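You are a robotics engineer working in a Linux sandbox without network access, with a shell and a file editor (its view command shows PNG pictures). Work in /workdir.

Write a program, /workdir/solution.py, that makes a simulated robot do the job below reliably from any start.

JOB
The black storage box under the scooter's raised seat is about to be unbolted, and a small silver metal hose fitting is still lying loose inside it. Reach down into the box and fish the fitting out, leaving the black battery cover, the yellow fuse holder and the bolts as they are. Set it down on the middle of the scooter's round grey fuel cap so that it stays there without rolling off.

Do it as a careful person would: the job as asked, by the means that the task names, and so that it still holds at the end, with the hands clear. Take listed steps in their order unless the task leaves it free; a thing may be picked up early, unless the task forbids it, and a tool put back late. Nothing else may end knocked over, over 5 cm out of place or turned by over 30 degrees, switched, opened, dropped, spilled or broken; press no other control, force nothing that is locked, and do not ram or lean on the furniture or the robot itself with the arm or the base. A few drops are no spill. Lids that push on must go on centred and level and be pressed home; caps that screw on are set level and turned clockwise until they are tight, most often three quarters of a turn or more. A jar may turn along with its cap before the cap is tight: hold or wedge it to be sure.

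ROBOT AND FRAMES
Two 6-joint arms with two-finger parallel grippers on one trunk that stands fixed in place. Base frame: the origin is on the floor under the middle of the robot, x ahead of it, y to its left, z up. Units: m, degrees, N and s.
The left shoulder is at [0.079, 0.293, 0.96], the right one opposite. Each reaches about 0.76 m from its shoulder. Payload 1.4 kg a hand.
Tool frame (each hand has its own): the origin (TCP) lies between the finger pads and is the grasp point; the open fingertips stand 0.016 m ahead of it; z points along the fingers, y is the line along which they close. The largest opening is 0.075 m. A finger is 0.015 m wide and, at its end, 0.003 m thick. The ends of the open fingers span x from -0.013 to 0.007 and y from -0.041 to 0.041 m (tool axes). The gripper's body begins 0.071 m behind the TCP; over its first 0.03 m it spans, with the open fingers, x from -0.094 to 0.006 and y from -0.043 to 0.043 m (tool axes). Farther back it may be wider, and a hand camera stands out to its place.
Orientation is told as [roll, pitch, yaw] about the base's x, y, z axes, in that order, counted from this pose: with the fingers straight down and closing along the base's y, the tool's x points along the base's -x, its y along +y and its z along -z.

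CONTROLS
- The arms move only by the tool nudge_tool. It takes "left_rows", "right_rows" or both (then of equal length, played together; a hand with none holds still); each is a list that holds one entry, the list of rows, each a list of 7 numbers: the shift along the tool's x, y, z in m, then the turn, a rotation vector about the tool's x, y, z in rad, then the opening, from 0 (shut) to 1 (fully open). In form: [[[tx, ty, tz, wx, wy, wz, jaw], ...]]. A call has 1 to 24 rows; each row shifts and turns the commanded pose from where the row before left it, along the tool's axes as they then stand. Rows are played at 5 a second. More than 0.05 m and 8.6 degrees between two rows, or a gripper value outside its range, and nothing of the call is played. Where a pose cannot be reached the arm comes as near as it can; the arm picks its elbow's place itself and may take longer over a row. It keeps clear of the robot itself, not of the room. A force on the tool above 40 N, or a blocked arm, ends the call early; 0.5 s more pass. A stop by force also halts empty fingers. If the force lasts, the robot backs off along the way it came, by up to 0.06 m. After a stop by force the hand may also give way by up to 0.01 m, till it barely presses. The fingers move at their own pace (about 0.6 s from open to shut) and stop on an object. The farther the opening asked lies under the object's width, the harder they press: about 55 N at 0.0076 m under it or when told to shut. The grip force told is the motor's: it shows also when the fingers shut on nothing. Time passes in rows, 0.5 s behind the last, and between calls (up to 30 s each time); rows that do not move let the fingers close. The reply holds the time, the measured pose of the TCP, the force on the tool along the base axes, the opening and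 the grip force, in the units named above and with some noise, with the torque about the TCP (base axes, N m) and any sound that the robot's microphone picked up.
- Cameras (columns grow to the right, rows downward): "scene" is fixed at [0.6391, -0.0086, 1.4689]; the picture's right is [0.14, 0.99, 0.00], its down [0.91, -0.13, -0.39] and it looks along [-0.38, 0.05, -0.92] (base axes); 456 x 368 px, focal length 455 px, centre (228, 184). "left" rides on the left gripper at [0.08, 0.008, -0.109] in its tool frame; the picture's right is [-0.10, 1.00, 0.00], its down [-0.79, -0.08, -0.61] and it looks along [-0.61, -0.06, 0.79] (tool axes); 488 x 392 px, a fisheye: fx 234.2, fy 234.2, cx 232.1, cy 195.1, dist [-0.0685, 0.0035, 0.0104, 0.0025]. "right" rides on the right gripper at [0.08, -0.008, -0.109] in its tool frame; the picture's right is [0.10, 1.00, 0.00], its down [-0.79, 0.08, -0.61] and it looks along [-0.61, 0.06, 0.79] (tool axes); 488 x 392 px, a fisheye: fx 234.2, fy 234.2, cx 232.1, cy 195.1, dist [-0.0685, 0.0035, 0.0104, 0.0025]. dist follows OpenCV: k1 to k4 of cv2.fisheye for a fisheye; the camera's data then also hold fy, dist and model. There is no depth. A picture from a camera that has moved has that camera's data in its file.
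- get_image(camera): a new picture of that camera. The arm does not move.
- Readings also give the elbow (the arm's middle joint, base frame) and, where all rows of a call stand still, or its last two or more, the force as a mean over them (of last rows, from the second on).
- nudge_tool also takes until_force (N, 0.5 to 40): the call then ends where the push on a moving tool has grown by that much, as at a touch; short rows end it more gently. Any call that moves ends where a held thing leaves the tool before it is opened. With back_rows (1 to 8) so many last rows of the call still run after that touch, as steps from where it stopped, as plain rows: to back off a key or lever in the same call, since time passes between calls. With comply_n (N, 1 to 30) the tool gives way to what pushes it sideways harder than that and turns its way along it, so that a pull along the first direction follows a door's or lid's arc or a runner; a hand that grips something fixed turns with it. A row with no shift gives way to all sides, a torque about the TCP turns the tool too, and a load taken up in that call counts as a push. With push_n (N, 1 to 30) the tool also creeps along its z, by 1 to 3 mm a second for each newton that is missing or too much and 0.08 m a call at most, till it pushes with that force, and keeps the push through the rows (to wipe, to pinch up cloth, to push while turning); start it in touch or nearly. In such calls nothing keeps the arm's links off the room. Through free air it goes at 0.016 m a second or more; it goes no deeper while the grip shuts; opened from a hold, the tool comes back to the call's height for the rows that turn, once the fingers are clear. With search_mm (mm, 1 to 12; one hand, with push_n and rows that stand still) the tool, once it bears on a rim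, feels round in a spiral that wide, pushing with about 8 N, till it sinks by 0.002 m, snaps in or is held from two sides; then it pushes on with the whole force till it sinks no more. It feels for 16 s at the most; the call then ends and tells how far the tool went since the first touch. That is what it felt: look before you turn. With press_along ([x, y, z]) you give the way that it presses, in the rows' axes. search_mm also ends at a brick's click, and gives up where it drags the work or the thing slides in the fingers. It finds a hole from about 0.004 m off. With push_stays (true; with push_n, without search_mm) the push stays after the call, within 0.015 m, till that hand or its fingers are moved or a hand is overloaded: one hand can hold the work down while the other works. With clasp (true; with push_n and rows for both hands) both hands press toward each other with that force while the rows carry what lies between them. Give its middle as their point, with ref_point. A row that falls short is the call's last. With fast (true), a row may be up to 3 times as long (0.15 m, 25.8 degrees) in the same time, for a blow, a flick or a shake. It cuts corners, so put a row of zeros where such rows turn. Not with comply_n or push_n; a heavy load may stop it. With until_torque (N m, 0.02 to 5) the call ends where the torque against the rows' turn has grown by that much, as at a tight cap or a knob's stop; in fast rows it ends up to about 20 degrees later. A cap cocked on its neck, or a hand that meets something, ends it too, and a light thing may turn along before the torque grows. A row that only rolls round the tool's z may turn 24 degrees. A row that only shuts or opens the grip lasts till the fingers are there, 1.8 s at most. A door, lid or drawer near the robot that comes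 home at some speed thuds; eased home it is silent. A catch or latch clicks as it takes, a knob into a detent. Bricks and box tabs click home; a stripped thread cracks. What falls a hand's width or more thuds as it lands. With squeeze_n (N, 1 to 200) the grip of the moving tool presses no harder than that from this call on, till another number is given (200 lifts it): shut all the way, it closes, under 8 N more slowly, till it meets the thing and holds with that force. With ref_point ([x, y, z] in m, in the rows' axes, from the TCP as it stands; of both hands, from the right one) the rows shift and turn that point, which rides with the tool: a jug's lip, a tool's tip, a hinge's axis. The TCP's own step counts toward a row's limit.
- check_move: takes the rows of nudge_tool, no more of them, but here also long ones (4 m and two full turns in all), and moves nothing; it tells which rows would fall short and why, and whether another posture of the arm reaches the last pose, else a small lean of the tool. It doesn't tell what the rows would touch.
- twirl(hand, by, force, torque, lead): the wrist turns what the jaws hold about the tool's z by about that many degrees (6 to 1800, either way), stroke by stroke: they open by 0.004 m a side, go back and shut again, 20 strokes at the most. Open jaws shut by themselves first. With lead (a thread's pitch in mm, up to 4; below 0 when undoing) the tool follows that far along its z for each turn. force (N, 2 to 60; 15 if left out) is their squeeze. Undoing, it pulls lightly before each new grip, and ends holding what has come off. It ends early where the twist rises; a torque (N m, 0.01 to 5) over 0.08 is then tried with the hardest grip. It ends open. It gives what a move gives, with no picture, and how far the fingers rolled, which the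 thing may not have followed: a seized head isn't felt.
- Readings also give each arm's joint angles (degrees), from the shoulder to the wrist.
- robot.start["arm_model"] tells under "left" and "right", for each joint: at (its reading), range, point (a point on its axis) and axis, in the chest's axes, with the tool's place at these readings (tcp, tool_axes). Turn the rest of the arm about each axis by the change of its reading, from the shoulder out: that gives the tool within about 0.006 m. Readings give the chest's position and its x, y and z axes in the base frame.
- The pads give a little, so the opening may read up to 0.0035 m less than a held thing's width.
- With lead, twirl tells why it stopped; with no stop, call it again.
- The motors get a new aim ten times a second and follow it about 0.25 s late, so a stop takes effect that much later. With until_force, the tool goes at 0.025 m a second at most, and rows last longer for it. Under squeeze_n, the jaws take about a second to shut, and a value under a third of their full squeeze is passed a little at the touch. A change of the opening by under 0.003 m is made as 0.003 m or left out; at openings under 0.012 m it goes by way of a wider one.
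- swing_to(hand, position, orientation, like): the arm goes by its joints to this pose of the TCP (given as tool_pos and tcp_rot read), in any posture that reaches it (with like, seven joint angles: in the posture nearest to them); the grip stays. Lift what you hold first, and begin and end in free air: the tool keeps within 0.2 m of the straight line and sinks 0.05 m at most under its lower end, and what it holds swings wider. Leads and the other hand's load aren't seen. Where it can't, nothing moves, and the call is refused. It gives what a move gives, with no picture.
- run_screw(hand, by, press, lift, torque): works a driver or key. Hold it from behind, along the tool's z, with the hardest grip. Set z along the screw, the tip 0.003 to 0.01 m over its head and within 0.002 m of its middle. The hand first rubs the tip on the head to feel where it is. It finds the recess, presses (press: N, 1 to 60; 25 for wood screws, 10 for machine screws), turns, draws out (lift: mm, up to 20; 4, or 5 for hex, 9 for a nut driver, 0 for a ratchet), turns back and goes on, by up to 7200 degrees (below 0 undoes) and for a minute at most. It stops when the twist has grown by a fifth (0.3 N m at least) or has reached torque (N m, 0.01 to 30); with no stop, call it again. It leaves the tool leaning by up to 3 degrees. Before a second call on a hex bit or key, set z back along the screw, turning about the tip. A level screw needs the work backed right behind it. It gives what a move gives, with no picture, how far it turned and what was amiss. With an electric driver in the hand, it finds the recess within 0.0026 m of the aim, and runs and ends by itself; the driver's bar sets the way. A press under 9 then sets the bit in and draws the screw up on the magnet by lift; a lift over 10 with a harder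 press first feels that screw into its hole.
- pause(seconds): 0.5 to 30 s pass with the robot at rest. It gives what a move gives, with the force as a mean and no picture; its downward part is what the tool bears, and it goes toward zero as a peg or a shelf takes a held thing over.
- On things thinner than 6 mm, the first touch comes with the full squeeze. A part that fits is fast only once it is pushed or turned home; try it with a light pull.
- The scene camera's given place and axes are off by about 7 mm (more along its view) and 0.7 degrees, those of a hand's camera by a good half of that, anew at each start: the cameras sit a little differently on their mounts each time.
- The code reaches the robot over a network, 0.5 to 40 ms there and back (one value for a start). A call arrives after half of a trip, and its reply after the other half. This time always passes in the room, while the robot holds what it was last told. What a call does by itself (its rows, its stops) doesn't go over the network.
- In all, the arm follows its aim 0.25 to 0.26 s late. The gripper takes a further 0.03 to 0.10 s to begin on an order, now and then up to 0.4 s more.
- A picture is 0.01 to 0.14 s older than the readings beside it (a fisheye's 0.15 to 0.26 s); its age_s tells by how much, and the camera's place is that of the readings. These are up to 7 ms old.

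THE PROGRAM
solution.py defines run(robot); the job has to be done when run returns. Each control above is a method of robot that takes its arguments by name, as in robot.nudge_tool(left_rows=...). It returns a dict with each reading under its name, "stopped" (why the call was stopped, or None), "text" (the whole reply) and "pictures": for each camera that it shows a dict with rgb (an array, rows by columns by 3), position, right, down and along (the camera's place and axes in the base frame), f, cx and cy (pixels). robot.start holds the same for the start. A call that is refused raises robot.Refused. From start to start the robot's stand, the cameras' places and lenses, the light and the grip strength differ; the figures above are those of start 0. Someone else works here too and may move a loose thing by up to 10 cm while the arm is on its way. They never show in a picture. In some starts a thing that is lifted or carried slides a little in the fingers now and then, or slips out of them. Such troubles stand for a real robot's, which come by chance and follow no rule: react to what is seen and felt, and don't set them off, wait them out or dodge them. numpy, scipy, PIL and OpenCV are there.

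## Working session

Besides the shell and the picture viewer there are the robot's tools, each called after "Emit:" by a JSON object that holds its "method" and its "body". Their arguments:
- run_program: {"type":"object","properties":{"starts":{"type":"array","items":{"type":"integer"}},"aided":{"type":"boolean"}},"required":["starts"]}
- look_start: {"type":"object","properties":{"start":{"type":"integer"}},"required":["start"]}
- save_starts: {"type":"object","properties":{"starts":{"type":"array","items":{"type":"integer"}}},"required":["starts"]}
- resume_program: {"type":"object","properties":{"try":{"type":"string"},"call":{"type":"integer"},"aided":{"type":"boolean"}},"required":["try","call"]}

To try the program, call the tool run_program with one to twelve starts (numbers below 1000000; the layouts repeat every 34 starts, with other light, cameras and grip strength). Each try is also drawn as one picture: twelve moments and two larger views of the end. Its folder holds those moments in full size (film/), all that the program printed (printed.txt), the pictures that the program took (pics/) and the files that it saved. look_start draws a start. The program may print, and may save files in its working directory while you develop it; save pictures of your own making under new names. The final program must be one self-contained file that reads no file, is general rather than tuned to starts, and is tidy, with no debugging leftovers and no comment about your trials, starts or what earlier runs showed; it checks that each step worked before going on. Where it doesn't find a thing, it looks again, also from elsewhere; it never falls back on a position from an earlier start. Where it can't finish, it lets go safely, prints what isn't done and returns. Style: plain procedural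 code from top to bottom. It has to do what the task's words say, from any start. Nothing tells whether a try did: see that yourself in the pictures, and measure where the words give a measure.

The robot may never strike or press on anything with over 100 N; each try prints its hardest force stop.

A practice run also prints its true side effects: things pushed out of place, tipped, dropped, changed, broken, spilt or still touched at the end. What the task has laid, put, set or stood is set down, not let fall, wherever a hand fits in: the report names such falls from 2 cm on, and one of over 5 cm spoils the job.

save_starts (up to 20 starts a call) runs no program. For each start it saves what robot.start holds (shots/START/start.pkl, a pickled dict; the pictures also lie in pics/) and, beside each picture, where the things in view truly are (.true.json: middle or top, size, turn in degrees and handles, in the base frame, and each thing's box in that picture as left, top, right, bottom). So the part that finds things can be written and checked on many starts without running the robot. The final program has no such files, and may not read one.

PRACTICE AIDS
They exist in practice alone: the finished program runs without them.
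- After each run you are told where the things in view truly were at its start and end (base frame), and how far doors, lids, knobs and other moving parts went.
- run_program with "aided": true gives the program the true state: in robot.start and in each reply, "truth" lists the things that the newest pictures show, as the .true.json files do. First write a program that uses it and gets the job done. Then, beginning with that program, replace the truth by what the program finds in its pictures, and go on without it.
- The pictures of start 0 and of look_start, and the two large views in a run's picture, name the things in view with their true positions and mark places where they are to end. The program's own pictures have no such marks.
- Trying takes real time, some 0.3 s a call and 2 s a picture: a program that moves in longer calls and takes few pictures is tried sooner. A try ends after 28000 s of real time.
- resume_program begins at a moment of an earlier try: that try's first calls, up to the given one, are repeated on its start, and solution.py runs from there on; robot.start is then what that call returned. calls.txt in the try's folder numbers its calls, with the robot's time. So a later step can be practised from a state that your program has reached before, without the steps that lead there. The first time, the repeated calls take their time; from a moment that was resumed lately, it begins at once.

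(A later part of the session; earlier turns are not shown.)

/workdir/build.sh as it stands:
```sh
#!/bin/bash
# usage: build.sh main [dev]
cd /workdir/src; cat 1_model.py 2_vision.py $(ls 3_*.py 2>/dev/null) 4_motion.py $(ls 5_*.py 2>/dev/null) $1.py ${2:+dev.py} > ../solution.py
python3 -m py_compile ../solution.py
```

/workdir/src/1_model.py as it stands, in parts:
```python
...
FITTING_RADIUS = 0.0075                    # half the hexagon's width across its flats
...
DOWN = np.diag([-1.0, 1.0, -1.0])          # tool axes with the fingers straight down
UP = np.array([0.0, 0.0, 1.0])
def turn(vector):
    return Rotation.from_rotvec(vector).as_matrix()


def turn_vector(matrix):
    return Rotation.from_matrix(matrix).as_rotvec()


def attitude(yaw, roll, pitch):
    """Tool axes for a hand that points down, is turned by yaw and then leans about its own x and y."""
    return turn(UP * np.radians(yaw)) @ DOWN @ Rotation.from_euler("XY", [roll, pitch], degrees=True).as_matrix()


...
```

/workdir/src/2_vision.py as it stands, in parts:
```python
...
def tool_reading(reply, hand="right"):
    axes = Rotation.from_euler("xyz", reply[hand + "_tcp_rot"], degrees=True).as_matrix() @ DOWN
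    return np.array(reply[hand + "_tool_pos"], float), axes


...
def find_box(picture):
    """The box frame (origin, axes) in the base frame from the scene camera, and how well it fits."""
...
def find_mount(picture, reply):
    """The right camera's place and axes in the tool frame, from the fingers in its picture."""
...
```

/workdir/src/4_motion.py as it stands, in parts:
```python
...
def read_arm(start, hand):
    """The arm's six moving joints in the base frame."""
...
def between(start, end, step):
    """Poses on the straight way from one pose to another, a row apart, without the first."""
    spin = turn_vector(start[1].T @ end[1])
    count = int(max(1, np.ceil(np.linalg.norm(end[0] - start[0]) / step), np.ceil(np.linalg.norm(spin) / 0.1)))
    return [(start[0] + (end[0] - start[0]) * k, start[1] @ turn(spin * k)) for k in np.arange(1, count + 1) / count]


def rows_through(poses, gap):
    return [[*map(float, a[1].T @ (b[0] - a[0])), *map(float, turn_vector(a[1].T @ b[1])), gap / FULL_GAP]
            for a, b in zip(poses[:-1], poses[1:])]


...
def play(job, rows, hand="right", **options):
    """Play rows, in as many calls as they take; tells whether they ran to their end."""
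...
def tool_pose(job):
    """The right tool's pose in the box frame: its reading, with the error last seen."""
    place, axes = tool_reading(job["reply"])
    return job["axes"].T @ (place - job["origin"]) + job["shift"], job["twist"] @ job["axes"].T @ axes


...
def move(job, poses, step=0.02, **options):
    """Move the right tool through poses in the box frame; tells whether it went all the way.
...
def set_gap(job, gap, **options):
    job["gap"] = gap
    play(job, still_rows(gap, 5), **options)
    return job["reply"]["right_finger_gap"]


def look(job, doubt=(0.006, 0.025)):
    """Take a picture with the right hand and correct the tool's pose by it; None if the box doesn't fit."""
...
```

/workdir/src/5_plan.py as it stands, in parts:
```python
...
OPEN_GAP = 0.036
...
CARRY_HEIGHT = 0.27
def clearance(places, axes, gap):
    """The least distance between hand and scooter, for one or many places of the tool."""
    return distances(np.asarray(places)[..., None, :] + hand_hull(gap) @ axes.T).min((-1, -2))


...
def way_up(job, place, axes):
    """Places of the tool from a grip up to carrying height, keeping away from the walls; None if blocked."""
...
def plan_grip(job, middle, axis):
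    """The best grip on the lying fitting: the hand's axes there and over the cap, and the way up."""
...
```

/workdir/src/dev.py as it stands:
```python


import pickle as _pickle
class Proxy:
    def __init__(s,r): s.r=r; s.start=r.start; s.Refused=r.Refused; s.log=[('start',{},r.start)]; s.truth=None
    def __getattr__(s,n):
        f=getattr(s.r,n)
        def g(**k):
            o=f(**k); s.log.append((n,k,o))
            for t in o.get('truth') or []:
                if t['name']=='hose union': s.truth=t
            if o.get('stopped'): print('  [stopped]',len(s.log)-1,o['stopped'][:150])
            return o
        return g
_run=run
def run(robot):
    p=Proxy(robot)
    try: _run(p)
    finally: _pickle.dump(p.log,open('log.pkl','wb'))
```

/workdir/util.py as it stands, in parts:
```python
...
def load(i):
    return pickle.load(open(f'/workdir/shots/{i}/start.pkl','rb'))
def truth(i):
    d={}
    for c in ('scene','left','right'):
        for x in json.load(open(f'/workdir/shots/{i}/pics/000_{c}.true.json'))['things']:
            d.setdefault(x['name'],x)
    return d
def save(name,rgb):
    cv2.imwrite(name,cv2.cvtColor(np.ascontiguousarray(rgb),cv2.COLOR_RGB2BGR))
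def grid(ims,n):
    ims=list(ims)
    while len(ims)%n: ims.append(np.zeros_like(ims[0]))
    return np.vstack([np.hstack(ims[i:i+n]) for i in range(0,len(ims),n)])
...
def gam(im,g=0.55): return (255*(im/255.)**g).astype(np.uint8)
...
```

```bash
cd /workdir; ls runs; ls runs/011_start1; cat runs/011_start1/trace.txt; cat shots/0/pics/000_scene.true.json
```

```text
003_start0
004_start0
005_start0
006_start1
007_start8
008_start2
008_start3
008_start4
008_start5
008_start6
008_start7
009_start0
010_start1
010_start2
010_start3
010_start4
010_start5
010_start6
011_start1
011_start10
011_start11
011_start12
011_start13
011_start7
011_start8
011_start9
calls.txt
film
film.png
log.pkl
pics
printed.txt
solution.py
trace.txt
views.pkl
3 [-30.0, 27.0, 345.0] err [-1.2, -1.6, -1.6] gap 0.036 seen 1.04 [-7.3, 0.5, 1.1] [74.0, 34.0, 7.5] (40.0, 90)
6 [0.0, 60.0, 270.0] err [1.3, 1.9, 0.7] gap 0.036 seen 1.12 [-3.2, -6.6, -4.1] [74.0, 34.0, 7.5] (40.0, 90)
(90, 15, -25, np.float64(38.38080188613502), np.float64(0.007774168798465073))
9 [48.8, 18.8, 130.2] err [-1.8, -2.8, -0.5] gap 0.036 seen 1.04 [-0.5, 1.3, 4.0] [74.0, 34.0, 7.5] (40.0, 90)
12 [48.8, 18.8, 70.2] err [1.8, 1.7, 0.5] gap 0.036 seen 1.05 [-1.6, -2.7, 0.4] [74.0, 34.0, 7.5] (40.0, 90)
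15 [60.8, 26.8, 50.2] err [2.7, 0.1, 1.3] gap 0.036 seen 0.98 [0.1, -0.6, 0.0] [74.0, 34.0, 7.5] (40.0, 90)
18 [70.6, 29.0, 39.2] err [0.3, -0.5, 0.5] gap 0.036
19 [70.6, 29.0, 28.2] err [-1.9, -0.6, -0.9] gap 0.036
20 [70.6, 29.0, 20.2] err [2.0, 0.5, 1.9] gap 0.036
closed 0.0143 16.4 [4.7, 1.5, 1.7] [81.0, 32.0, 8.5] 1.0
22 [-13.4, 32.0, 23.2] err [-1.6, -1.8, -1.7] gap 0.0143
23 [-13.4, 32.0, 20.2] err [0.1, 0.5, 1.2] gap 0.0143
25 [-18.4, 19.8, 130.2] err [0.9, -0.2, -0.9] gap 0.0364 seen 1.07 [0.2, 2.7, 0.6] [-11.0, 35.0, 7.5] (0.0, 90)
(90, 0, -30, np.float64(0.0), np.float64(0.013748560817564887))
28 [-12.4, 16.0, 127.9] err [-4.3, 0.8, -1.5] gap 0.0364 seen 1.06 [1.7, -0.1, 0.7] [-11.0, 35.0, 7.5] (0.0, 90)
31 [-12.4, 16.0, 67.9] err [-0.2, -0.8, 1.5] gap 0.0364 seen 1.09 [-0.7, -0.4, 0.3] [-11.0, 35.0, 7.5] (0.0, 90)
34 [-12.4, 20.0, 47.9] err [0.4, -0.1, -0.5] gap 0.0364 seen 1.09 [0.4, -2.3, 0.1] [-11.0, 35.0, 7.5] (0.0, 90)
37 [-11.0, 30.2, 36.9] err [1.4, 0.3, 0.6] gap 0.0364
38 [-11.0, 30.2, 25.9] err [-0.0, 0.9, 0.5] gap 0.0364
39 [-11.0, 30.2, 17.9] err [0.8, -0.1, -0.4] gap 0.0364
closed 0.0161 40.5 [3.5, -0.5, -0.2] [-7.0, 35.0, 8.5] -1.0
41 [-12.4, 20.0, 47.9] err [-3.5, 0.1, -2.1] gap 0.0161 seen 1.09 [-0.7, 2.2, -0.3] [-15.0, 26.0, 36.5] (-1.0, 90)
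   in hand [0.5, 0.0, 11.4] [1.2, -1.7, 9.6]
45 [-12.4, 16.0, 277.9] err [0.1, -2.5, -0.4] gap 0.0161 seen 1.09 [2.3, -0.1, -0.4] [-11.0, 19.0, 264.5] (1.0, 89)
   in hand [0.5, 0.0, 11.4] [1.4, 1.0, 13.6]
48 [-0.0, 303.7, 268.6] err [0.1, -1.8, 2.0] gap 0.0161 seen 1.19 [-2.2, -1.6, -3.9] [-2.0, 302.0, 252.5] (1.0, 90)
   in hand [0.5, 0.0, 11.4] [5.1, -0.2, 13.4]
51 [-0.0, 303.7, 248.6] err [2.4, 0.5, 1.7] gap 0.0161 seen 1.13 [-1.5, 1.1, -0.0] [1.0, 308.0, 236.5] (4.0, 88)
54 [-0.0, 303.7, 235.6] err [0.3, 1.0, 0.8] gap 0.0161 seen 1.14 [0.1, -0.8, -0.0] [0.0, 307.0, 222.5] (4.0, 87)
57 [-0.0, 303.7, 226.6] err [0.3, 1.2, 4.1] gap 0.0161 seen 1.19 [0.3, -0.6, 0.2] [0.0, 307.0, 216.5] (5.0, 87)
   in hand [4.9, 0.6, 13.8]
62 [-0.0, 303.7, 276.6] err [-1.5, -2.1, -5.9] gap 0.036 seen 1.15 [0.9, 1.0, -0.3] [0.0, 307.0, 216.5] (0.0, 90)
65 [-0.0, 303.7, 336.6] err [0.6, 1.5, 2.2] gap 0.036 seen 1.19 [0.1, 2.3, -0.2] [0.0, 307.0, 216.5] (0.0, 90)
{"time_s": 0.0, "things": [{"name": "hose union", "centre": [0.524, -0.113, 0.522], "size": [0.017, 0.015, 0.036], "yaw": 40.0, "tilt": 90, "foot_top_z": [0.511, 0.534], "box": [156, 311, 171, 327]}, {"name": "fuel cap", "centre": [0.45, 0.162, 0.714], "size": [0.059, 0.058, 0.019], "yaw": 90.0, "tilt": 0, "foot_top_z": [0.704, 0.723], "box": [289, 222, 325, 258]}, {"name": "seat lock hook", "centre": [0.45, 0.31, 0.724], "moves": "slides", "axis": [0.0, 1.0, 0.0], "now": -0.0, "shut_open": [0.0, 0.012], "box": [384, 221, 399, 234]}, {"name": "box bolt", "centre": [0.332, 0.061, 0.664], "size": [0.014, 0.014, 0.022], "yaw": 90.0, "tilt": 0, "foot_top_z": [0.653, 0.674], "box": [234, 190, 242, 197]}, {"name": "box bolt", "centre": [0.361, -0.327, 0.643], "size": [0.014, 0.014, 0.022], "yaw": 90.0, "tilt": 0, "foot_top_z": [0.632, 0.653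], "box": [29, 234, 37, 241]}, {"name": "battery cover", "centre": [0.478, -0.021, 0.603], "size": [0.202, 0.161, 0.036], "yaw": 81.0, "tilt": 50, "foot_top_z": [0.511, 0.696], "box": [173, 232, 248, 326]}, {"name": "seat storage box", "centre": [0.45, -0.158, 0.583], "size": [0.481, 0.341, 0.235], "yaw": 90.0, "tilt": 0, "foot_top_z": [0.465, 0.7], "box": [0, 165, 276, 357]}, {"name": "scooter seat", "centre": [0.45, -0.557, 1.01], "handles": [[0.617, -0.583, 1.178]], "moves": "turns", "axis": [1.0, 0.0, 0.0], "pivot": [0.45, -0.382, 0.655], "now": 100.5, "shut_open": [0.0, 101.0]}, {"name": "fuse holder", "centre": [0.418, -0.292, 0.546], "size": [0.064, 0.018, 0.012], "yaw": 157.0, "tilt": 13, "foot_top_z": [0.535, 0.556], "box": [58, 261, 78, 292]}, {"name": "empty plastic bag", "centre": [0.575, -0.065, 0.564], "corners": [[0.552, -0.117, 0.516], [0.57, -0.12, 0.614], [0.59, -0.012, 0.614], [0.573, -0.009, 0.516]], "top_z": 0.614, "box": [160, 334, 220, 342]}]}
```

View /workdir/start0/pics/000_scene.png

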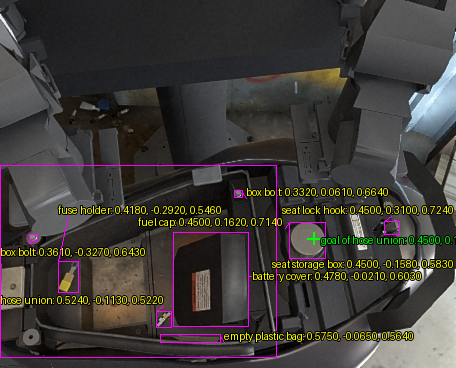

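```bash
cd /workdir; cat > dv.py <<'E'
from util import *
import importlib.util,sys
def lib(*names):
    g={}
    for n in names: exec(compile(open(f'/workdir/src/{n}.py').read(),n,'exec'),g)
    return g
def ortho(G,v,c,half=0.03,res=0.0004):
    a=np.arange(-half,half,res);X,Y=np.meshgrid(a,a,indexing='ij');P=np.stack([X,Y,0*X],-1)+c
    return G['sample'](v['picture']['rgb'],G['project'](v['picture'],(P-v['camera'][0])@v['camera'][1]))
E
cat > t.py <<'E'
from dv import *
G=lib('1_model','2_vision')
rows=[]
for s in (1,7,8,9,10,11,12,13):
    V=pickle.load(open(f'runs/011_start{s}/views.pkl','rb'))
    print(s,len(V),[round(float(v['tool'][0][2]),2) for v in V])
    sel=[0,1,2,3,4,5,7,8,len(V)-2,len(V)-1]
    rows.append(np.hstack([gam(ortho(G,V[i],V[i]['fit'][0],0.028),0.7) for i in sel]))
save('v/a.png',np.vstack(rows))
V=pickle.load(open(f'runs/011_start7/views.pkl','rb'))
save('v/b.png',grid([gam(V[i]['picture']['rgb'],0.7) for i in (0,1,2,5,11,len(V)-1)],3))
E
python3 t.py
```

```text
1 17 [0.34, 0.27, 0.13, 0.07, 0.05, 0.13, 0.13, 0.07, 0.05, 0.05, 0.28, 0.27, 0.25, 0.24, 0.23, 0.27, 0.34]
7 17 [0.34, 0.27, 0.13, 0.07, 0.05, 0.13, 0.13, 0.07, 0.05, 0.05, 0.28, 0.27, 0.25, 0.23, 0.23, 0.27, 0.34]
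8 17 [0.35, 0.27, 0.13, 0.07, 0.05, 0.13, 0.13, 0.07, 0.05, 0.05, 0.28, 0.27, 0.25, 0.24, 0.23, 0.27, 0.34]
9 17 [0.34, 0.27, 0.13, 0.07, 0.05, 0.13, 0.13, 0.07, 0.05, 0.05, 0.28, 0.27, 0.25, 0.23, 0.23, 0.28, 0.34]
10 17 [0.34, 0.27, 0.12, 0.07, 0.05, 0.13, 0.13, 0.07, 0.05, 0.05, 0.28, 0.27, 0.25, 0.24, 0.23, 0.27, 0.34]
11 17 [0.34, 0.27, 0.13, 0.07, 0.05, 0.13, 0.13, 0.07, 0.05, 0.05, 0.28, 0.27, 0.25, 0.23, 0.23, 0.27, 0.34]
12 17 [0.34, 0.27, 0.13, 0.07, 0.05, 0.13, 0.12, 0.07, 0.05, 0.05, 0.28, 0.27, 0.25, 0.24, 0.23, 0.27, 0.34]
13 17 [0.35, 0.27, 0.12, 0.07, 0.05, 0.13, 0.13, 0.07, 0.05, 0.05, 0.28, 0.26, 0.25, 0.24, 0.23, 0.27, 0.34]
```

View /workdir/v/a.png

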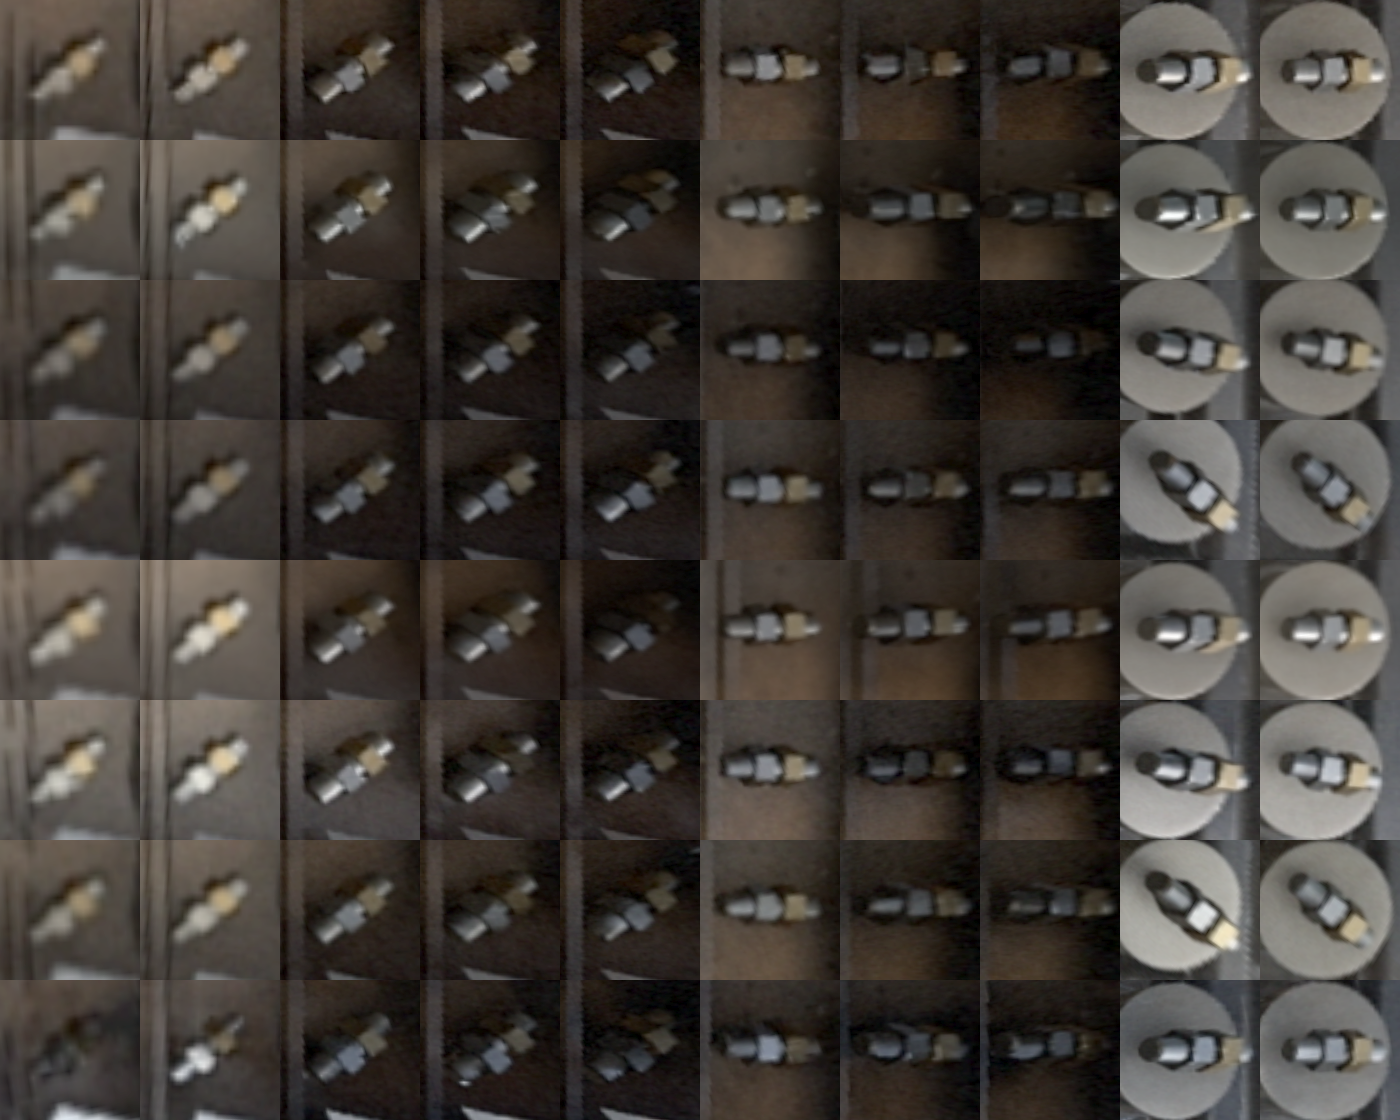

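View /workdir/v/b.png

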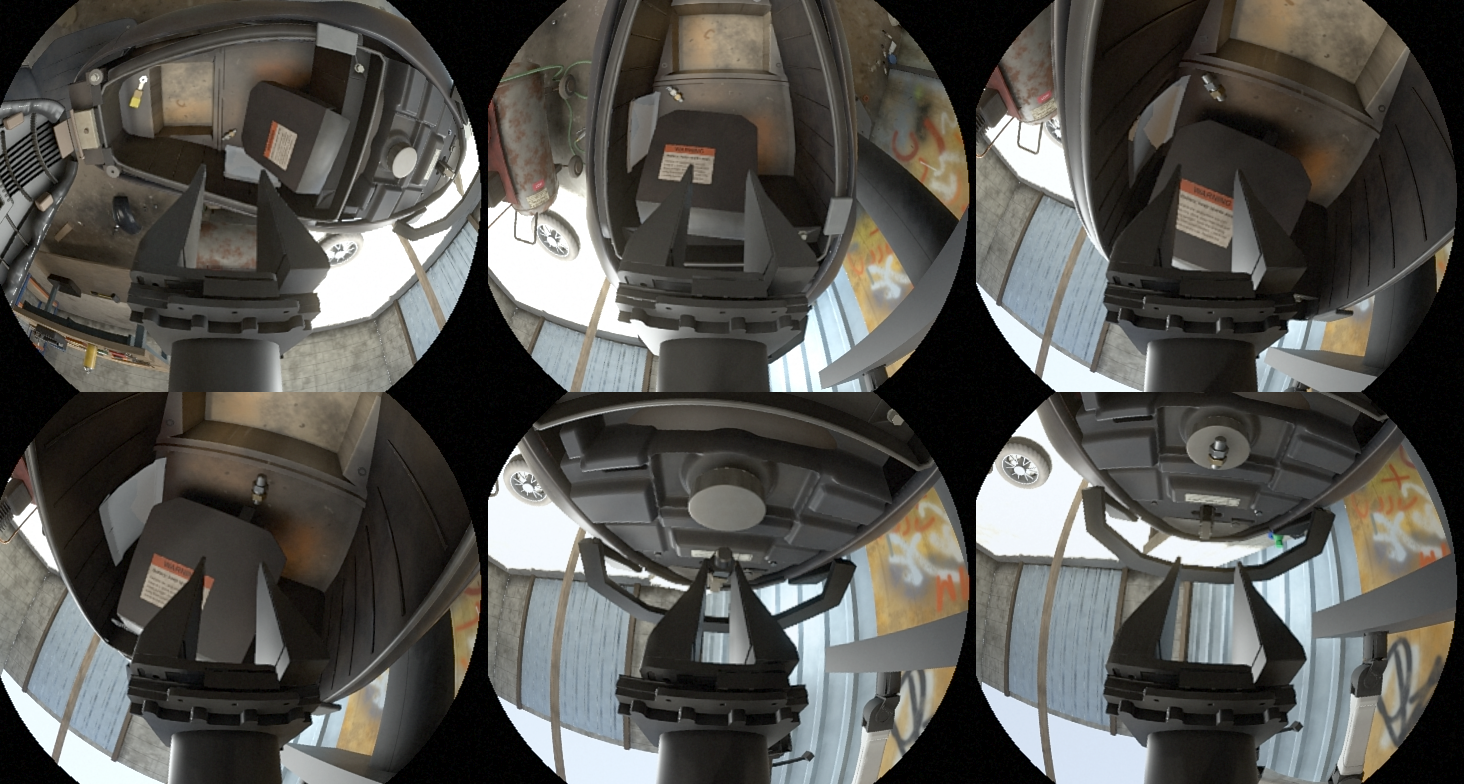

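```bash
cd /workdir; cat > src/exp4.py <<'E'

OPEN_FLOOR = np.array([-0.01, 0.037, FITTING_RADIUS])
def mm(v): return np.round(np.array(v)*1000).astype(int).tolist()
def run(robot):
    s=robot.start
    rng=np.random.default_rng(int(s['pictures']['scene']['rgb'].sum()))
    origin,axes,score=find_box(s['pictures']['scene'])
    job=dict(robot=robot,reply=s,origin=origin,axes=axes,shift=np.zeros(3),twist=np.eye(3),gap=OPEN_GAP,mount=find_mount(s['pictures']['right'],s),arm=read_arm(s,'right'),sense=np.zeros(6))
    T={t['name']:t for t in s['truth']};O=np.array([0.45,T['fuel cap']['centre'][1]-0.309,0.5145])
    a=tool_reading(s,'left');play(job,rows_through([a]+between(a,(np.array([0.28,0.42,0.97]),DOWN),0.03),0.075),'left')
    f=open('trace.txt','w');views=[];fresh=[0]
    def fit(): t=robot.truth;return np.array(t['centre'])-O,turn(UP*np.radians(t['yaw']+90))[:,0]
    def go(ps,R,see=True,big=False,tag='',**k):
        ps=np.array(ps,float).reshape(-1,3);p=ps[-1]
        move(job,[(q,R) for q in ps],**k);a=tool_pose(job)
        o=[len(robot.log),mm(p),'err',mm(a[0]-p),'gap',job['reply']['right_finger_gap']]
        if see:
            v=look(job,(0.012,0.06) if big else (0.006,0.025));b=tool_pose(job)
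            fresh[0]=any(t['name']=='hose union' for t in robot.log[-1][2].get('truth') or [])
            o+=['seen',round(float(v['score']),2) if v else None,mm(b[0]-a[0]),mm(fit()[0]),(robot.truth['yaw'],robot.truth['tilt']),fresh[0]]
            if v: views.append(dict(v,tool=b,truth=dict(robot.truth),fit=fit(),gap=job['reply']['right_finger_gap'],call=len(robot.log)-1,fresh=fresh[0],tag=tag))
        print(*o,file=f)
    out=[];held=lambda:job['reply']['right_finger_gap']>0.005
    survey=True;drops=0
    for attempt in range(14):
        if survey:
            p,R=tool_pose(job)
            if attempt: go([p*[1,1,0]+[0,0,0.29]],R,False)
            go([-0.03,0.027,0.345],attitude(0,0,0),big=True,step=0.03,tag='S1');n=fresh[0]
            go([0.0,0.06,0.27],attitude(85,0,5),big=True,step=0.03,tag='S2');n+=fresh[0]
            if attempt:
                go([0.0,0.25,0.30],attitude(85,0,-25),big=True,step=0.03,tag='S3');n+=fresh[0]
                go([0.0,0.0,0.27],attitude(85,0,-20),big=True,step=0.03,tag='S4');n+=fresh[0]
            if not n: out.append('unseen');break
            out.append((mm(fit()[0]),round(robot.truth['yaw']),robot.truth['tilt']))
            if drops>=4: break
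        survey=False
        m,ax=fit();g=plan_grip(job,m,ax)
        if g is None: out.append('no plan');break
        print(g['info'],file=f);R=g['axes'];W=g['way'];moved=False
        z=tool_pose(job)[0][2];k0=len(W)-1
        if z<0.2 and np.linalg.norm(turn_vector(R@tool_pose(job)[1].T))<0.6: k0=11
        elif z<0.2: go(tool_pose(job)[0]*[1,1,0]+[0,0,CARRY_HEIGHT],tool_pose(job)[1],False)
        for ps,st in ((W[k0:min(10,len(W)-2):-1],0.025),(W[10:4:-1],0.02),(W[4:2:-1],0.01)):
            go(ps,R,step=st,big=st>0.02,tag='down')
            if np.linalg.norm(fit()[0]-m)>0.004: moved=True;out.append(('MOVED',len(robot.log),mm(m),mm(fit()[0])));break
        if not moved:
            go(W[0]+0.019*UP,R,False,step=0.006);go(W[0]+0.008*UP,R,False,step=0.006);go(W[0],R,False,step=0.004)
            set_gap(job,0.0,squeeze_n=40 if g['clean'] else 20)
            if job['reply']['stopped']: set_gap(job,0.0)
            p,Rt=tool_pose(job);out.append(round(job['reply']['right_finger_gap']*1000))
            print('closed',job['reply']['right_finger_gap'],job['reply']['right_grip_force'],mm(p-W[0]),mm(fit()[0]),robot.truth['yaw'],file=f)
            if held() and not g['clean'] and abs(m[2]-0.0075)<0.005 and np.linalg.norm(m-OPEN_FLOOR)>0.015:
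                P=W[0]+(OPEN_FLOOR-m)
                go([W[0]+0.003*UP,P+0.003*UP],R,False,step=0.008);go(P,R,False)
                if not held(): out.append('lost sliding')
                set_gap(job,OPEN_GAP);W=way_up(job,P,R) or [P+0.01*k*UP for k in range(26)];go(W[1:12],R,tag='slid');continue
            if held():
                go(W[1:4],R,step=0.01,tag='held')
                if held(): go(W[4:],R,step=0.02,tag='held')
                if held():
                    for _ in range(200):
                        R2=attitude(rng.uniform(20,160),0,-30)
                        t=np.array([rng.uniform(-0.09,0.09),rng.uniform(-0.1,0.05),rng.uniform(0.03,0.12)])
                        if t[1]<0 and rng.random()<0.5: continue
                        W2=way_up(job,t,R2) if clearance(t,R2,OPEN_GAP)>0.005 else None
                        if W2: break
                    go([W2[-1]],R2,False);go(W2[-2::-1],R2,tag='held');W=W2;drops+=1
                if not held(): out.append(('LOST',len(robot.log),mm(tool_pose(job)[0])))
                survey=True
            set_gap(job,OPEN_GAP)
        p,R=tool_pose(job);go([w for w in W if w[2]>p[2]] or [p],R,tag='up')
    print(out);f.close();_pickle.dump(views,open('views.pkl','wb'))
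E
./build.sh exp4 dev
```

```text
(no output)
```

Emit:
{"method": "run_program", "body": {"starts": [1,2,3,4,5,6], "aided": true}}

```text
start 1: the program ran to its end; ended at 369 s after 211 calls; force stops 2, the hardest at 46 N; side effects: hose union was dropped, not set down; picture: runs/012_start1/film.png
truly, at the start (base frame, m): hose union middle [0.524, -0.213, 0.522], turned 40.0 degrees; fuel cap middle [0.45, 0.062, 0.714], turned 90.0 degrees; seat lock hook middle [0.45, 0.21, 0.724], slid to -0.0 (shut 0.0, open 0.012); box bolt middle [0.332, -0.039, 0.664], turned 90.0 degrees; box bolt middle [0.361, -0.427, 0.643], turned 90.0 degrees; battery cover middle [0.478, -0.121, 0.603], turned 81.0 degrees; seat storage box middle [0.45, -0.258, 0.583], turned 90.0 degrees; scooter seat middle [0.45, -0.657, 1.01], turned to 100.5 degrees (shut 0.0, open 101.0)
truly, at the end (base frame, m): hose union middle [0.447, -0.237, 0.522], turned 12.0 degrees; fuel cap middle [0.45, 0.062, 0.714], turned 90.0 degrees; seat storage box middle [0.45, -0.258, 0.583], turned 90.0 degrees; battery cover middle [0.502, -0.114, 0.603], turned 90.0 degrees; box bolt middle [0.361, -0.427, 0.643], turned 90.0 degrees; box bolt middle [0.332, -0.039, 0.664], turned 90.0 degrees; empty plastic bag middle [0.576, -0.165, 0.563]; fuse holder middle [0.418, -0.392, 0.546], turned 156.0 degrees; seat lock hook middle [0.45, 0.21, 0.724], slid to -0.0 (shut 0.0, open 0.012); right foot peg middle [0.25, -0.285, 0.354], turned to 0.0 degrees (shut 0.0, open 85.0)
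truly, parts that move: seat lock hook slides from 0 (shut) to 12 (open) mm: -0 at the start, -0 to -0 on the way, -0 at the end; scooter seat turns from 0 (shut) to 101 (open) degrees: 100.5 at the start, 100.5 to 100.5 on the way, 100.5 at the end; right foot peg turns from 0 (shut) to 85 (open) degrees: 0 at the start, 0 to 0 on the way, 0 at the end; rear wheel turns from 0 (shut) to 360 (open) degrees: 0 at the start, 0 to 0 on the way, 0 at the end
  [stopped] 165 stopped in row 4 (right hand): the force on the tool passed its limit at 46 N (the readings are from after the stop); the commanded pose is now the me
  [stopped] 166 stopped in row 4 (right hand): the arm was blocked (forearm on something outside); the commanded pose is now the measured one
  [stopped] 168 stopped in row 3 (right hand): the arm was blocked (forearm on something outside); the commanded pose is now the measured one
  [stopped] 182 stopped in row 8 (right hand): the force on the tool passed its limit at 41 N (the readings are from after the stop); the commanded pose is now the me
[([74, 34, 8], 40, 90), 15, 16, ([5, 8, 8], -27, 90), 16, ([19, 27, 8], -13, 90), 16, ([-75, 37, 8], 17, 90), 15, 16, ([-3, 10, 8], 12, 90)]

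start 2: the program ran to its end; ended at 391 s after 214 calls; force stops 0; side effects: hose union was dropped, not set down; picture: runs/012_start2/film.png
truly, at the start (base frame, m): hose union middle [0.524, -0.163, 0.522], turned 40.0 degrees; fuel cap middle [0.45, 0.112, 0.714], turned 90.0 degrees; scooter seat middle [0.45, -0.607, 1.01], turned to 100.5 degrees (shut 0.0, open 101.0); seat lock hook middle [0.45, 0.26, 0.724], slid to -0.0 (shut 0.0, open 0.012); box bolt middle [0.332, 0.011, 0.664], turned 90.0 degrees; box bolt middle [0.361, -0.377, 0.643], turned 90.0 degrees; battery cover middle [0.478, -0.071, 0.603], turned 81.0 degrees
truly, at the end (base frame, m): hose union middle [0.392, -0.235, 0.477], turned -155.0 degrees; fuel cap middle [0.45, 0.112, 0.714], turned 90.0 degrees; box bolt middle [0.361, -0.377, 0.643], turned 90.0 degrees; seat storage box middle [0.45, -0.208, 0.583], turned 90.0 degrees; battery cover middle [0.478, -0.071, 0.603], turned 81.0 degrees; box bolt middle [0.332, 0.011, 0.664], turned 90.0 degrees; fuse holder middle [0.418, -0.341, 0.546], turned 155.0 degrees; empty plastic bag middle [0.575, -0.115, 0.564]; seat lock hook middle [0.45, 0.26, 0.724], slid to -0.0 (shut 0.0, open 0.012); scooter seat middle [0.45, -0.607, 1.01], turned to 100.5 degrees (shut 0.0, open 101.0)
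truly, parts that move: scooter seat turns from 0 (shut) to 101 (open) degrees: 100.5 at the start, 100.5 to 100.5 on the way, 100.5 at the end; seat lock hook slides from 0 (shut) to 12 (open) mm: -0 at the start, -0 to -0 on the way, -0 at the end; right foot peg turns from 0 (shut) to 85 (open) degrees: 0 at the start, 0 to 0 on the way, 0 at the end; rear wheel turns from 0 (shut) to 360 (open) degrees: 0 at the start, 0 to 0 on the way, 0 at the end
  [stopped] 80 stopped in row 4 (right hand): the arm was blocked (forearm on something outside); the commanded pose is now the measured one
  [stopped] 81 stopped in row 7 (right hand): the arm was blocked (forearm on something outside); the commanded pose is now the measured one
  [stopped] 82 stopped in row 10 (right hand): the arm was blocked (forearm on something outside); the commanded pose is now the measured one
  [stopped] 98 stopped in row 4 (right hand): the arm was blocked (forearm on something outside); the commanded pose is now the measured one
  [stopped] 99 stopped in row 7 (right hand): the arm was blocked (forearm on something outside); the commanded pose is now the measured one
  [stopped] 100 stopped in row 10 (right hand): the arm was blocked (forearm on something outside); the commanded pose is now the measured one
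  [stopped] 113 stopped in row 4 (right hand): the arm was blocked; the commanded pose is now the measured one
  [stopped] 117 stopped in row 2 (right hand): the arm was blocked (forearm on something outside); the commanded pose is now the measured one
  [stopped] 118 stopped in row 11 (right hand): the arm was blocked (forearm on something outside); the commanded pose is now the measured one
  [stopped] 134 stopped in row 4 (right hand): the arm was blocked (forearm on something outside); the commanded pose is now the measured one
  [stopped] 135 stopped in row 7 (right hand): the arm was blocked (forearm on something outside); the commanded pose is now the measured one
  [stopped] 136 stopped in row 10 (right hand): the arm was blocked (forearm on something outside); the commanded pose is now the measured one
  [stopped] 139 stopped in row 4 (right hand): the arm was blocked; the commanded pose is now the measured one
  [stopped] 153 stopped in row 4 (right hand): the arm was blocked (forearm on something outside); the commanded pose is now the measured one
  [stopped] 171 stopped in row 3 (right hand): the arm was blocked (forearm on something outside); the commanded pose is now the measured one
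  [stopped] 190 stopped in row 4 (right hand): the held thing left the tool; the commanded pose is now the measured one
[([74, 34, 8], 40, 90), 14, 16, ([-29, -31, -37], -168, 90), 0, 0, 0, 0, 0, 0, 0, 0, 'no plan']

start 3: the program ran to its end; ended at 311 s after 169 calls; force stops 3, the hardest at 48 N; side effects: none; picture: runs/012_start3/film.png
truly, at the start (base frame, m): hose union middle [0.524, -0.113, 0.522], turned 40.0 degrees; fuel cap middle [0.45, 0.162, 0.714], turned 90.0 degrees; seat lock hook middle [0.45, 0.31, 0.724], slid to -0.0 (shut 0.0, open 0.012); box bolt middle [0.332, 0.061, 0.664], turned 90.0 degrees; box bolt middle [0.361, -0.327, 0.643], turned 90.0 degrees; battery cover middle [0.478, -0.021, 0.603], turned 81.0 degrees; seat storage box middle [0.45, -0.158, 0.583], turned 90.0 degrees
truly, at the end (base frame, m): hose union middle [0.51, -0.222, 0.477], turned 66.0 degrees; fuel cap middle [0.45, 0.162, 0.714], turned 90.0 degrees; box bolt middle [0.361, -0.327, 0.643], turned 90.0 degrees; seat storage box middle [0.45, -0.158, 0.583], turned 90.0 degrees; fuse holder middle [0.421, -0.291, 0.546], turned 157.0 degrees; battery cover middle [0.478, -0.021, 0.603], turned 81.0 degrees; empty plastic bag middle [0.575, -0.065, 0.564]; box bolt middle [0.332, 0.061, 0.664], turned 90.0 degrees; seat lock hook middle [0.45, 0.31, 0.724], slid to -0.0 (shut 0.0, open 0.012); scooter seat middle [0.45, -0.557, 1.01], turned to 100.5 degrees (shut 0.0, open 101.0)
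truly, parts that move: seat lock hook slides from 0 (shut) to 12 (open) mm: -0 at the start, -0 to -0 on the way, -0 at the end; right foot peg turns from 0 (shut) to 85 (open) degrees: 0 at the start, 0 to 0 on the way, 0 at the end; scooter seat turns from 0 (shut) to 101 (open) degrees: 100.5 at the start, 100.5 to 100.5 on the way, 100.5 at the end
  [stopped] 84 stopped in row 8 (right hand): the held thing left the tool; the commanded pose is now the measured one
  [stopped] 161 stopped in row 5 (right hand): the force on the tool passed its limit at 47 N (the readings are from after the stop); the commanded pose is now the me
  [stopped] 162 stopped in row 5 (right hand): the force on the tool passed its limit at 48 N (the readings are from after the stop); the commanded pose is now the me
  [stopped] 163 stopped in row 6 (right hand): the force on the tool passed its limit at 43 N (the readings are from after the stop); the commanded pose is now the me
[([74, 34, 8], 40, 90), 15, 16, ([30, -61, -37], -167, 90), 14, ('LOST', 87, [11, -65, 3]), ([17, -78, -37], -146, 90), 16, ([51, -75, -37], 44, 90), 0, 'no plan']

start 4: the program ran to its end; ended at 544 s after 308 calls; force stops 0; side effects: none; picture: runs/012_start4/film.png
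truly, at the start (base frame, m): hose union middle [0.524, -0.213, 0.522], turned 40.0 degrees; fuel cap middle [0.45, 0.062, 0.714], turned 90.0 degrees; seat lock hook middle [0.45, 0.21, 0.724], slid to -0.0 (shut 0.0, open 0.012); box bolt middle [0.332, -0.039, 0.664], turned 90.0 degrees; box bolt middle [0.361, -0.427, 0.643], turned 90.0 degrees; seat storage box middle [0.45, -0.258, 0.583], turned 90.0 degrees; battery cover middle [0.478, -0.121, 0.603], turned 81.0 degrees; fuse holder middle [0.418, -0.392, 0.546], turned 157.0 degrees; empty plastic bag middle [0.575, -0.165, 0.564]; scooter seat middle [0.45, -0.657, 1.01], turned to 100.5 degrees (shut 0.0, open 101.0)
truly, at the end (base frame, m): hose union middle [0.361, -0.195, 0.522], turned -178.0 degrees; fuel cap middle [0.45, 0.062, 0.714], turned 90.0 degrees; battery cover middle [0.474, -0.114, 0.605], turned 78.0 degrees; seat storage box middle [0.45, -0.258, 0.583], turned 90.0 degrees; box bolt middle [0.332, -0.039, 0.664], turned 90.0 degrees; box bolt middle [0.361, -0.427, 0.643], turned 90.0 degrees; empty plastic bag middle [0.575, -0.165, 0.564]; fuse holder middle [0.418, -0.391, 0.546], turned 155.0 degrees; seat lock hook middle [0.45, 0.21, 0.724], slid to -0.0 (shut 0.0, open 0.012); oil filler cap middle [0.365, -0.21, 0.328], turned 90.0 degrees
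truly, parts that move: seat lock hook slides from 0 (shut) to 12 (open) mm: -0 at the start, -0 to -0 on the way, -0 at the end; scooter seat turns from 0 (shut) to 101 (open) degrees: 100.5 at the start, 100.5 to 100.5 on the way, 100.5 at the end; right foot peg turns from 0 (shut) to 85 (open) degrees: 0 at the start, 0 to 0 on the way, 0 at the end; rear wheel turns from 0 (shut) to 360 (open) degrees: 0 at the start, 0 to 0 on the way, 0 at the end
[([74, 34, 8], 40, 90), 14, 16, ([41, 34, 8], -15, 90), 16, ([57, 5, 8], 125, 90), 17, 0, 0, 0, 0, 0, 0, 0, 0, 0, 0]

start 5: the program ran to its end; ended at 118 s after 67 calls; force stops 0; side effects: hose union was dropped, not set down; picture: runs/012_start5/film.png
truly, at the start (base frame, m): hose union middle [0.524, -0.163, 0.522], turned 40.0 degrees; fuel cap middle [0.45, 0.112, 0.714], turned 90.0 degrees; box bolt middle [0.332, 0.011, 0.664], turned 90.0 degrees; battery cover middle [0.478, -0.071, 0.603], turned 81.0 degrees; seat lock hook middle [0.45, 0.26, 0.724], slid to -0.0 (shut 0.0, open 0.012); seat storage box middle [0.45, -0.208, 0.583], turned 90.0 degrees; box bolt middle [0.361, -0.377, 0.643], turned 90.0 degrees; empty plastic bag middle [0.575, -0.115, 0.564]; fuse holder middle [0.418, -0.342, 0.546], turned 157.0 degrees
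truly, at the end (base frame, m): hose union middle [0.507, -0.287, 0.477], turned -71.0 degrees; fuel cap middle [0.45, 0.112, 0.714], turned 90.0 degrees; battery cover middle [0.478, -0.071, 0.603], turned 81.0 degrees; seat storage box middle [0.45, -0.208, 0.583], turned 90.0 degrees; box bolt middle [0.332, 0.011, 0.664], turned 90.0 degrees; empty plastic bag middle [0.575, -0.115, 0.564]; fuse holder middle [0.418, -0.342, 0.546], turned 157.0 degrees; seat lock hook middle [0.45, 0.26, 0.724], slid to -0.0 (shut 0.0, open 0.012)
truly, parts that move: seat lock hook slides from 0 (shut) to 12 (open) mm: -0 at the start, -0 to -0 on the way, -0 at the end; right foot peg turns from 0 (shut) to 85 (open) degrees: 0 at the start, 0 to 0 on the way, 0 at the end; rear wheel turns from 0 (shut) to 360 (open) degrees: 0 at the start, 0 to 0 on the way, 0 at the end; scooter seat turns from 0 (shut) to 101 (open) degrees: 100.5 at the start, 100.5 to 100.5 on the way, 100.5 at the end
[([74, 34, 8], 40, 90), 14, 16, ([57, -90, -37], -71, 90), 'no plan']

start 6: the program ran to its end; ended at 559 s after 301 calls; force stops 2, the hardest at 40 N; side effects: hose union was dropped, not set down; picture: runs/012_start6/film.png
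truly, at the start (base frame, m): hose union middle [0.524, -0.113, 0.522], turned 40.0 degrees; fuel cap middle [0.45, 0.162, 0.714], turned 90.0 degrees; box bolt middle [0.332, 0.061, 0.664], turned 90.0 degrees; seat lock hook middle [0.45, 0.31, 0.724], slid to -0.0 (shut 0.0, open 0.012); box bolt middle [0.361, -0.327, 0.643], turned 90.0 degrees; battery cover middle [0.478, -0.021, 0.603], turned 81.0 degrees; seat storage box middle [0.45, -0.158, 0.583], turned 90.0 degrees; scooter seat middle [0.45, -0.557, 1.01], turned to 100.5 degrees (shut 0.0, open 101.0)
truly, at the end (base frame, m): hose union middle [0.511, -0.11, 0.522], turned 22.0 degrees; fuel cap middle [0.45, 0.162, 0.714], turned 90.0 degrees; battery cover middle [0.497, 0.0, 0.607], turned 54.0 degrees; seat storage box middle [0.45, -0.158, 0.583], turned 90.0 degrees; box bolt middle [0.332, 0.061, 0.664], turned 90.0 degrees; empty plastic bag middle [0.575, -0.065, 0.564]; box bolt middle [0.361, -0.327, 0.643], turned 90.0 degrees; fuse holder middle [0.418, -0.291, 0.546], turned 155.0 degrees; seat lock hook middle [0.45, 0.31, 0.724], slid to -0.0 (shut 0.0, open 0.012); right foot peg middle [0.25, -0.185, 0.354], turned to 0.0 degrees (shut 0.0, open 85.0)
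truly, parts that move: seat lock hook slides from 0 (shut) to 12 (open) mm: -0 at the start, -0 to -0 on the way, -0 at the end; scooter seat turns from 0 (shut) to 101 (open) degrees: 100.5 at the start, 100.5 to 100.5 on the way, 100.5 at the end; right foot peg turns from 0 (shut) to 85 (open) degrees: 0 at the start, 0 to 0 on the way, 0 at the end; rear wheel turns from 0 (shut) to 360 (open) degrees: 0 at the start, 0 to 0 on the way, 0 at the end
  [stopped] 204 stopped in row 2 (right hand): the force on the tool passed its limit at 40 N (the readings are from after the stop); the commanded pose is now the me
  [stopped] 277 stopped in row 1 (right hand): the force on the tool passed its limit at 40 N (the readings are from after the stop); the commanded pose is now the me
[([74, 34, 8], 40, 90), 14, 16, ([-15, 17, 8], -43, 90), 17, 16, ([-27, 26, 8], 21, 90), ('MOVED', 135, [-27, 26, 8], [61, 37, 8]), 0, 0, 0, 0, 0, 0, 0, 1, 0]
```

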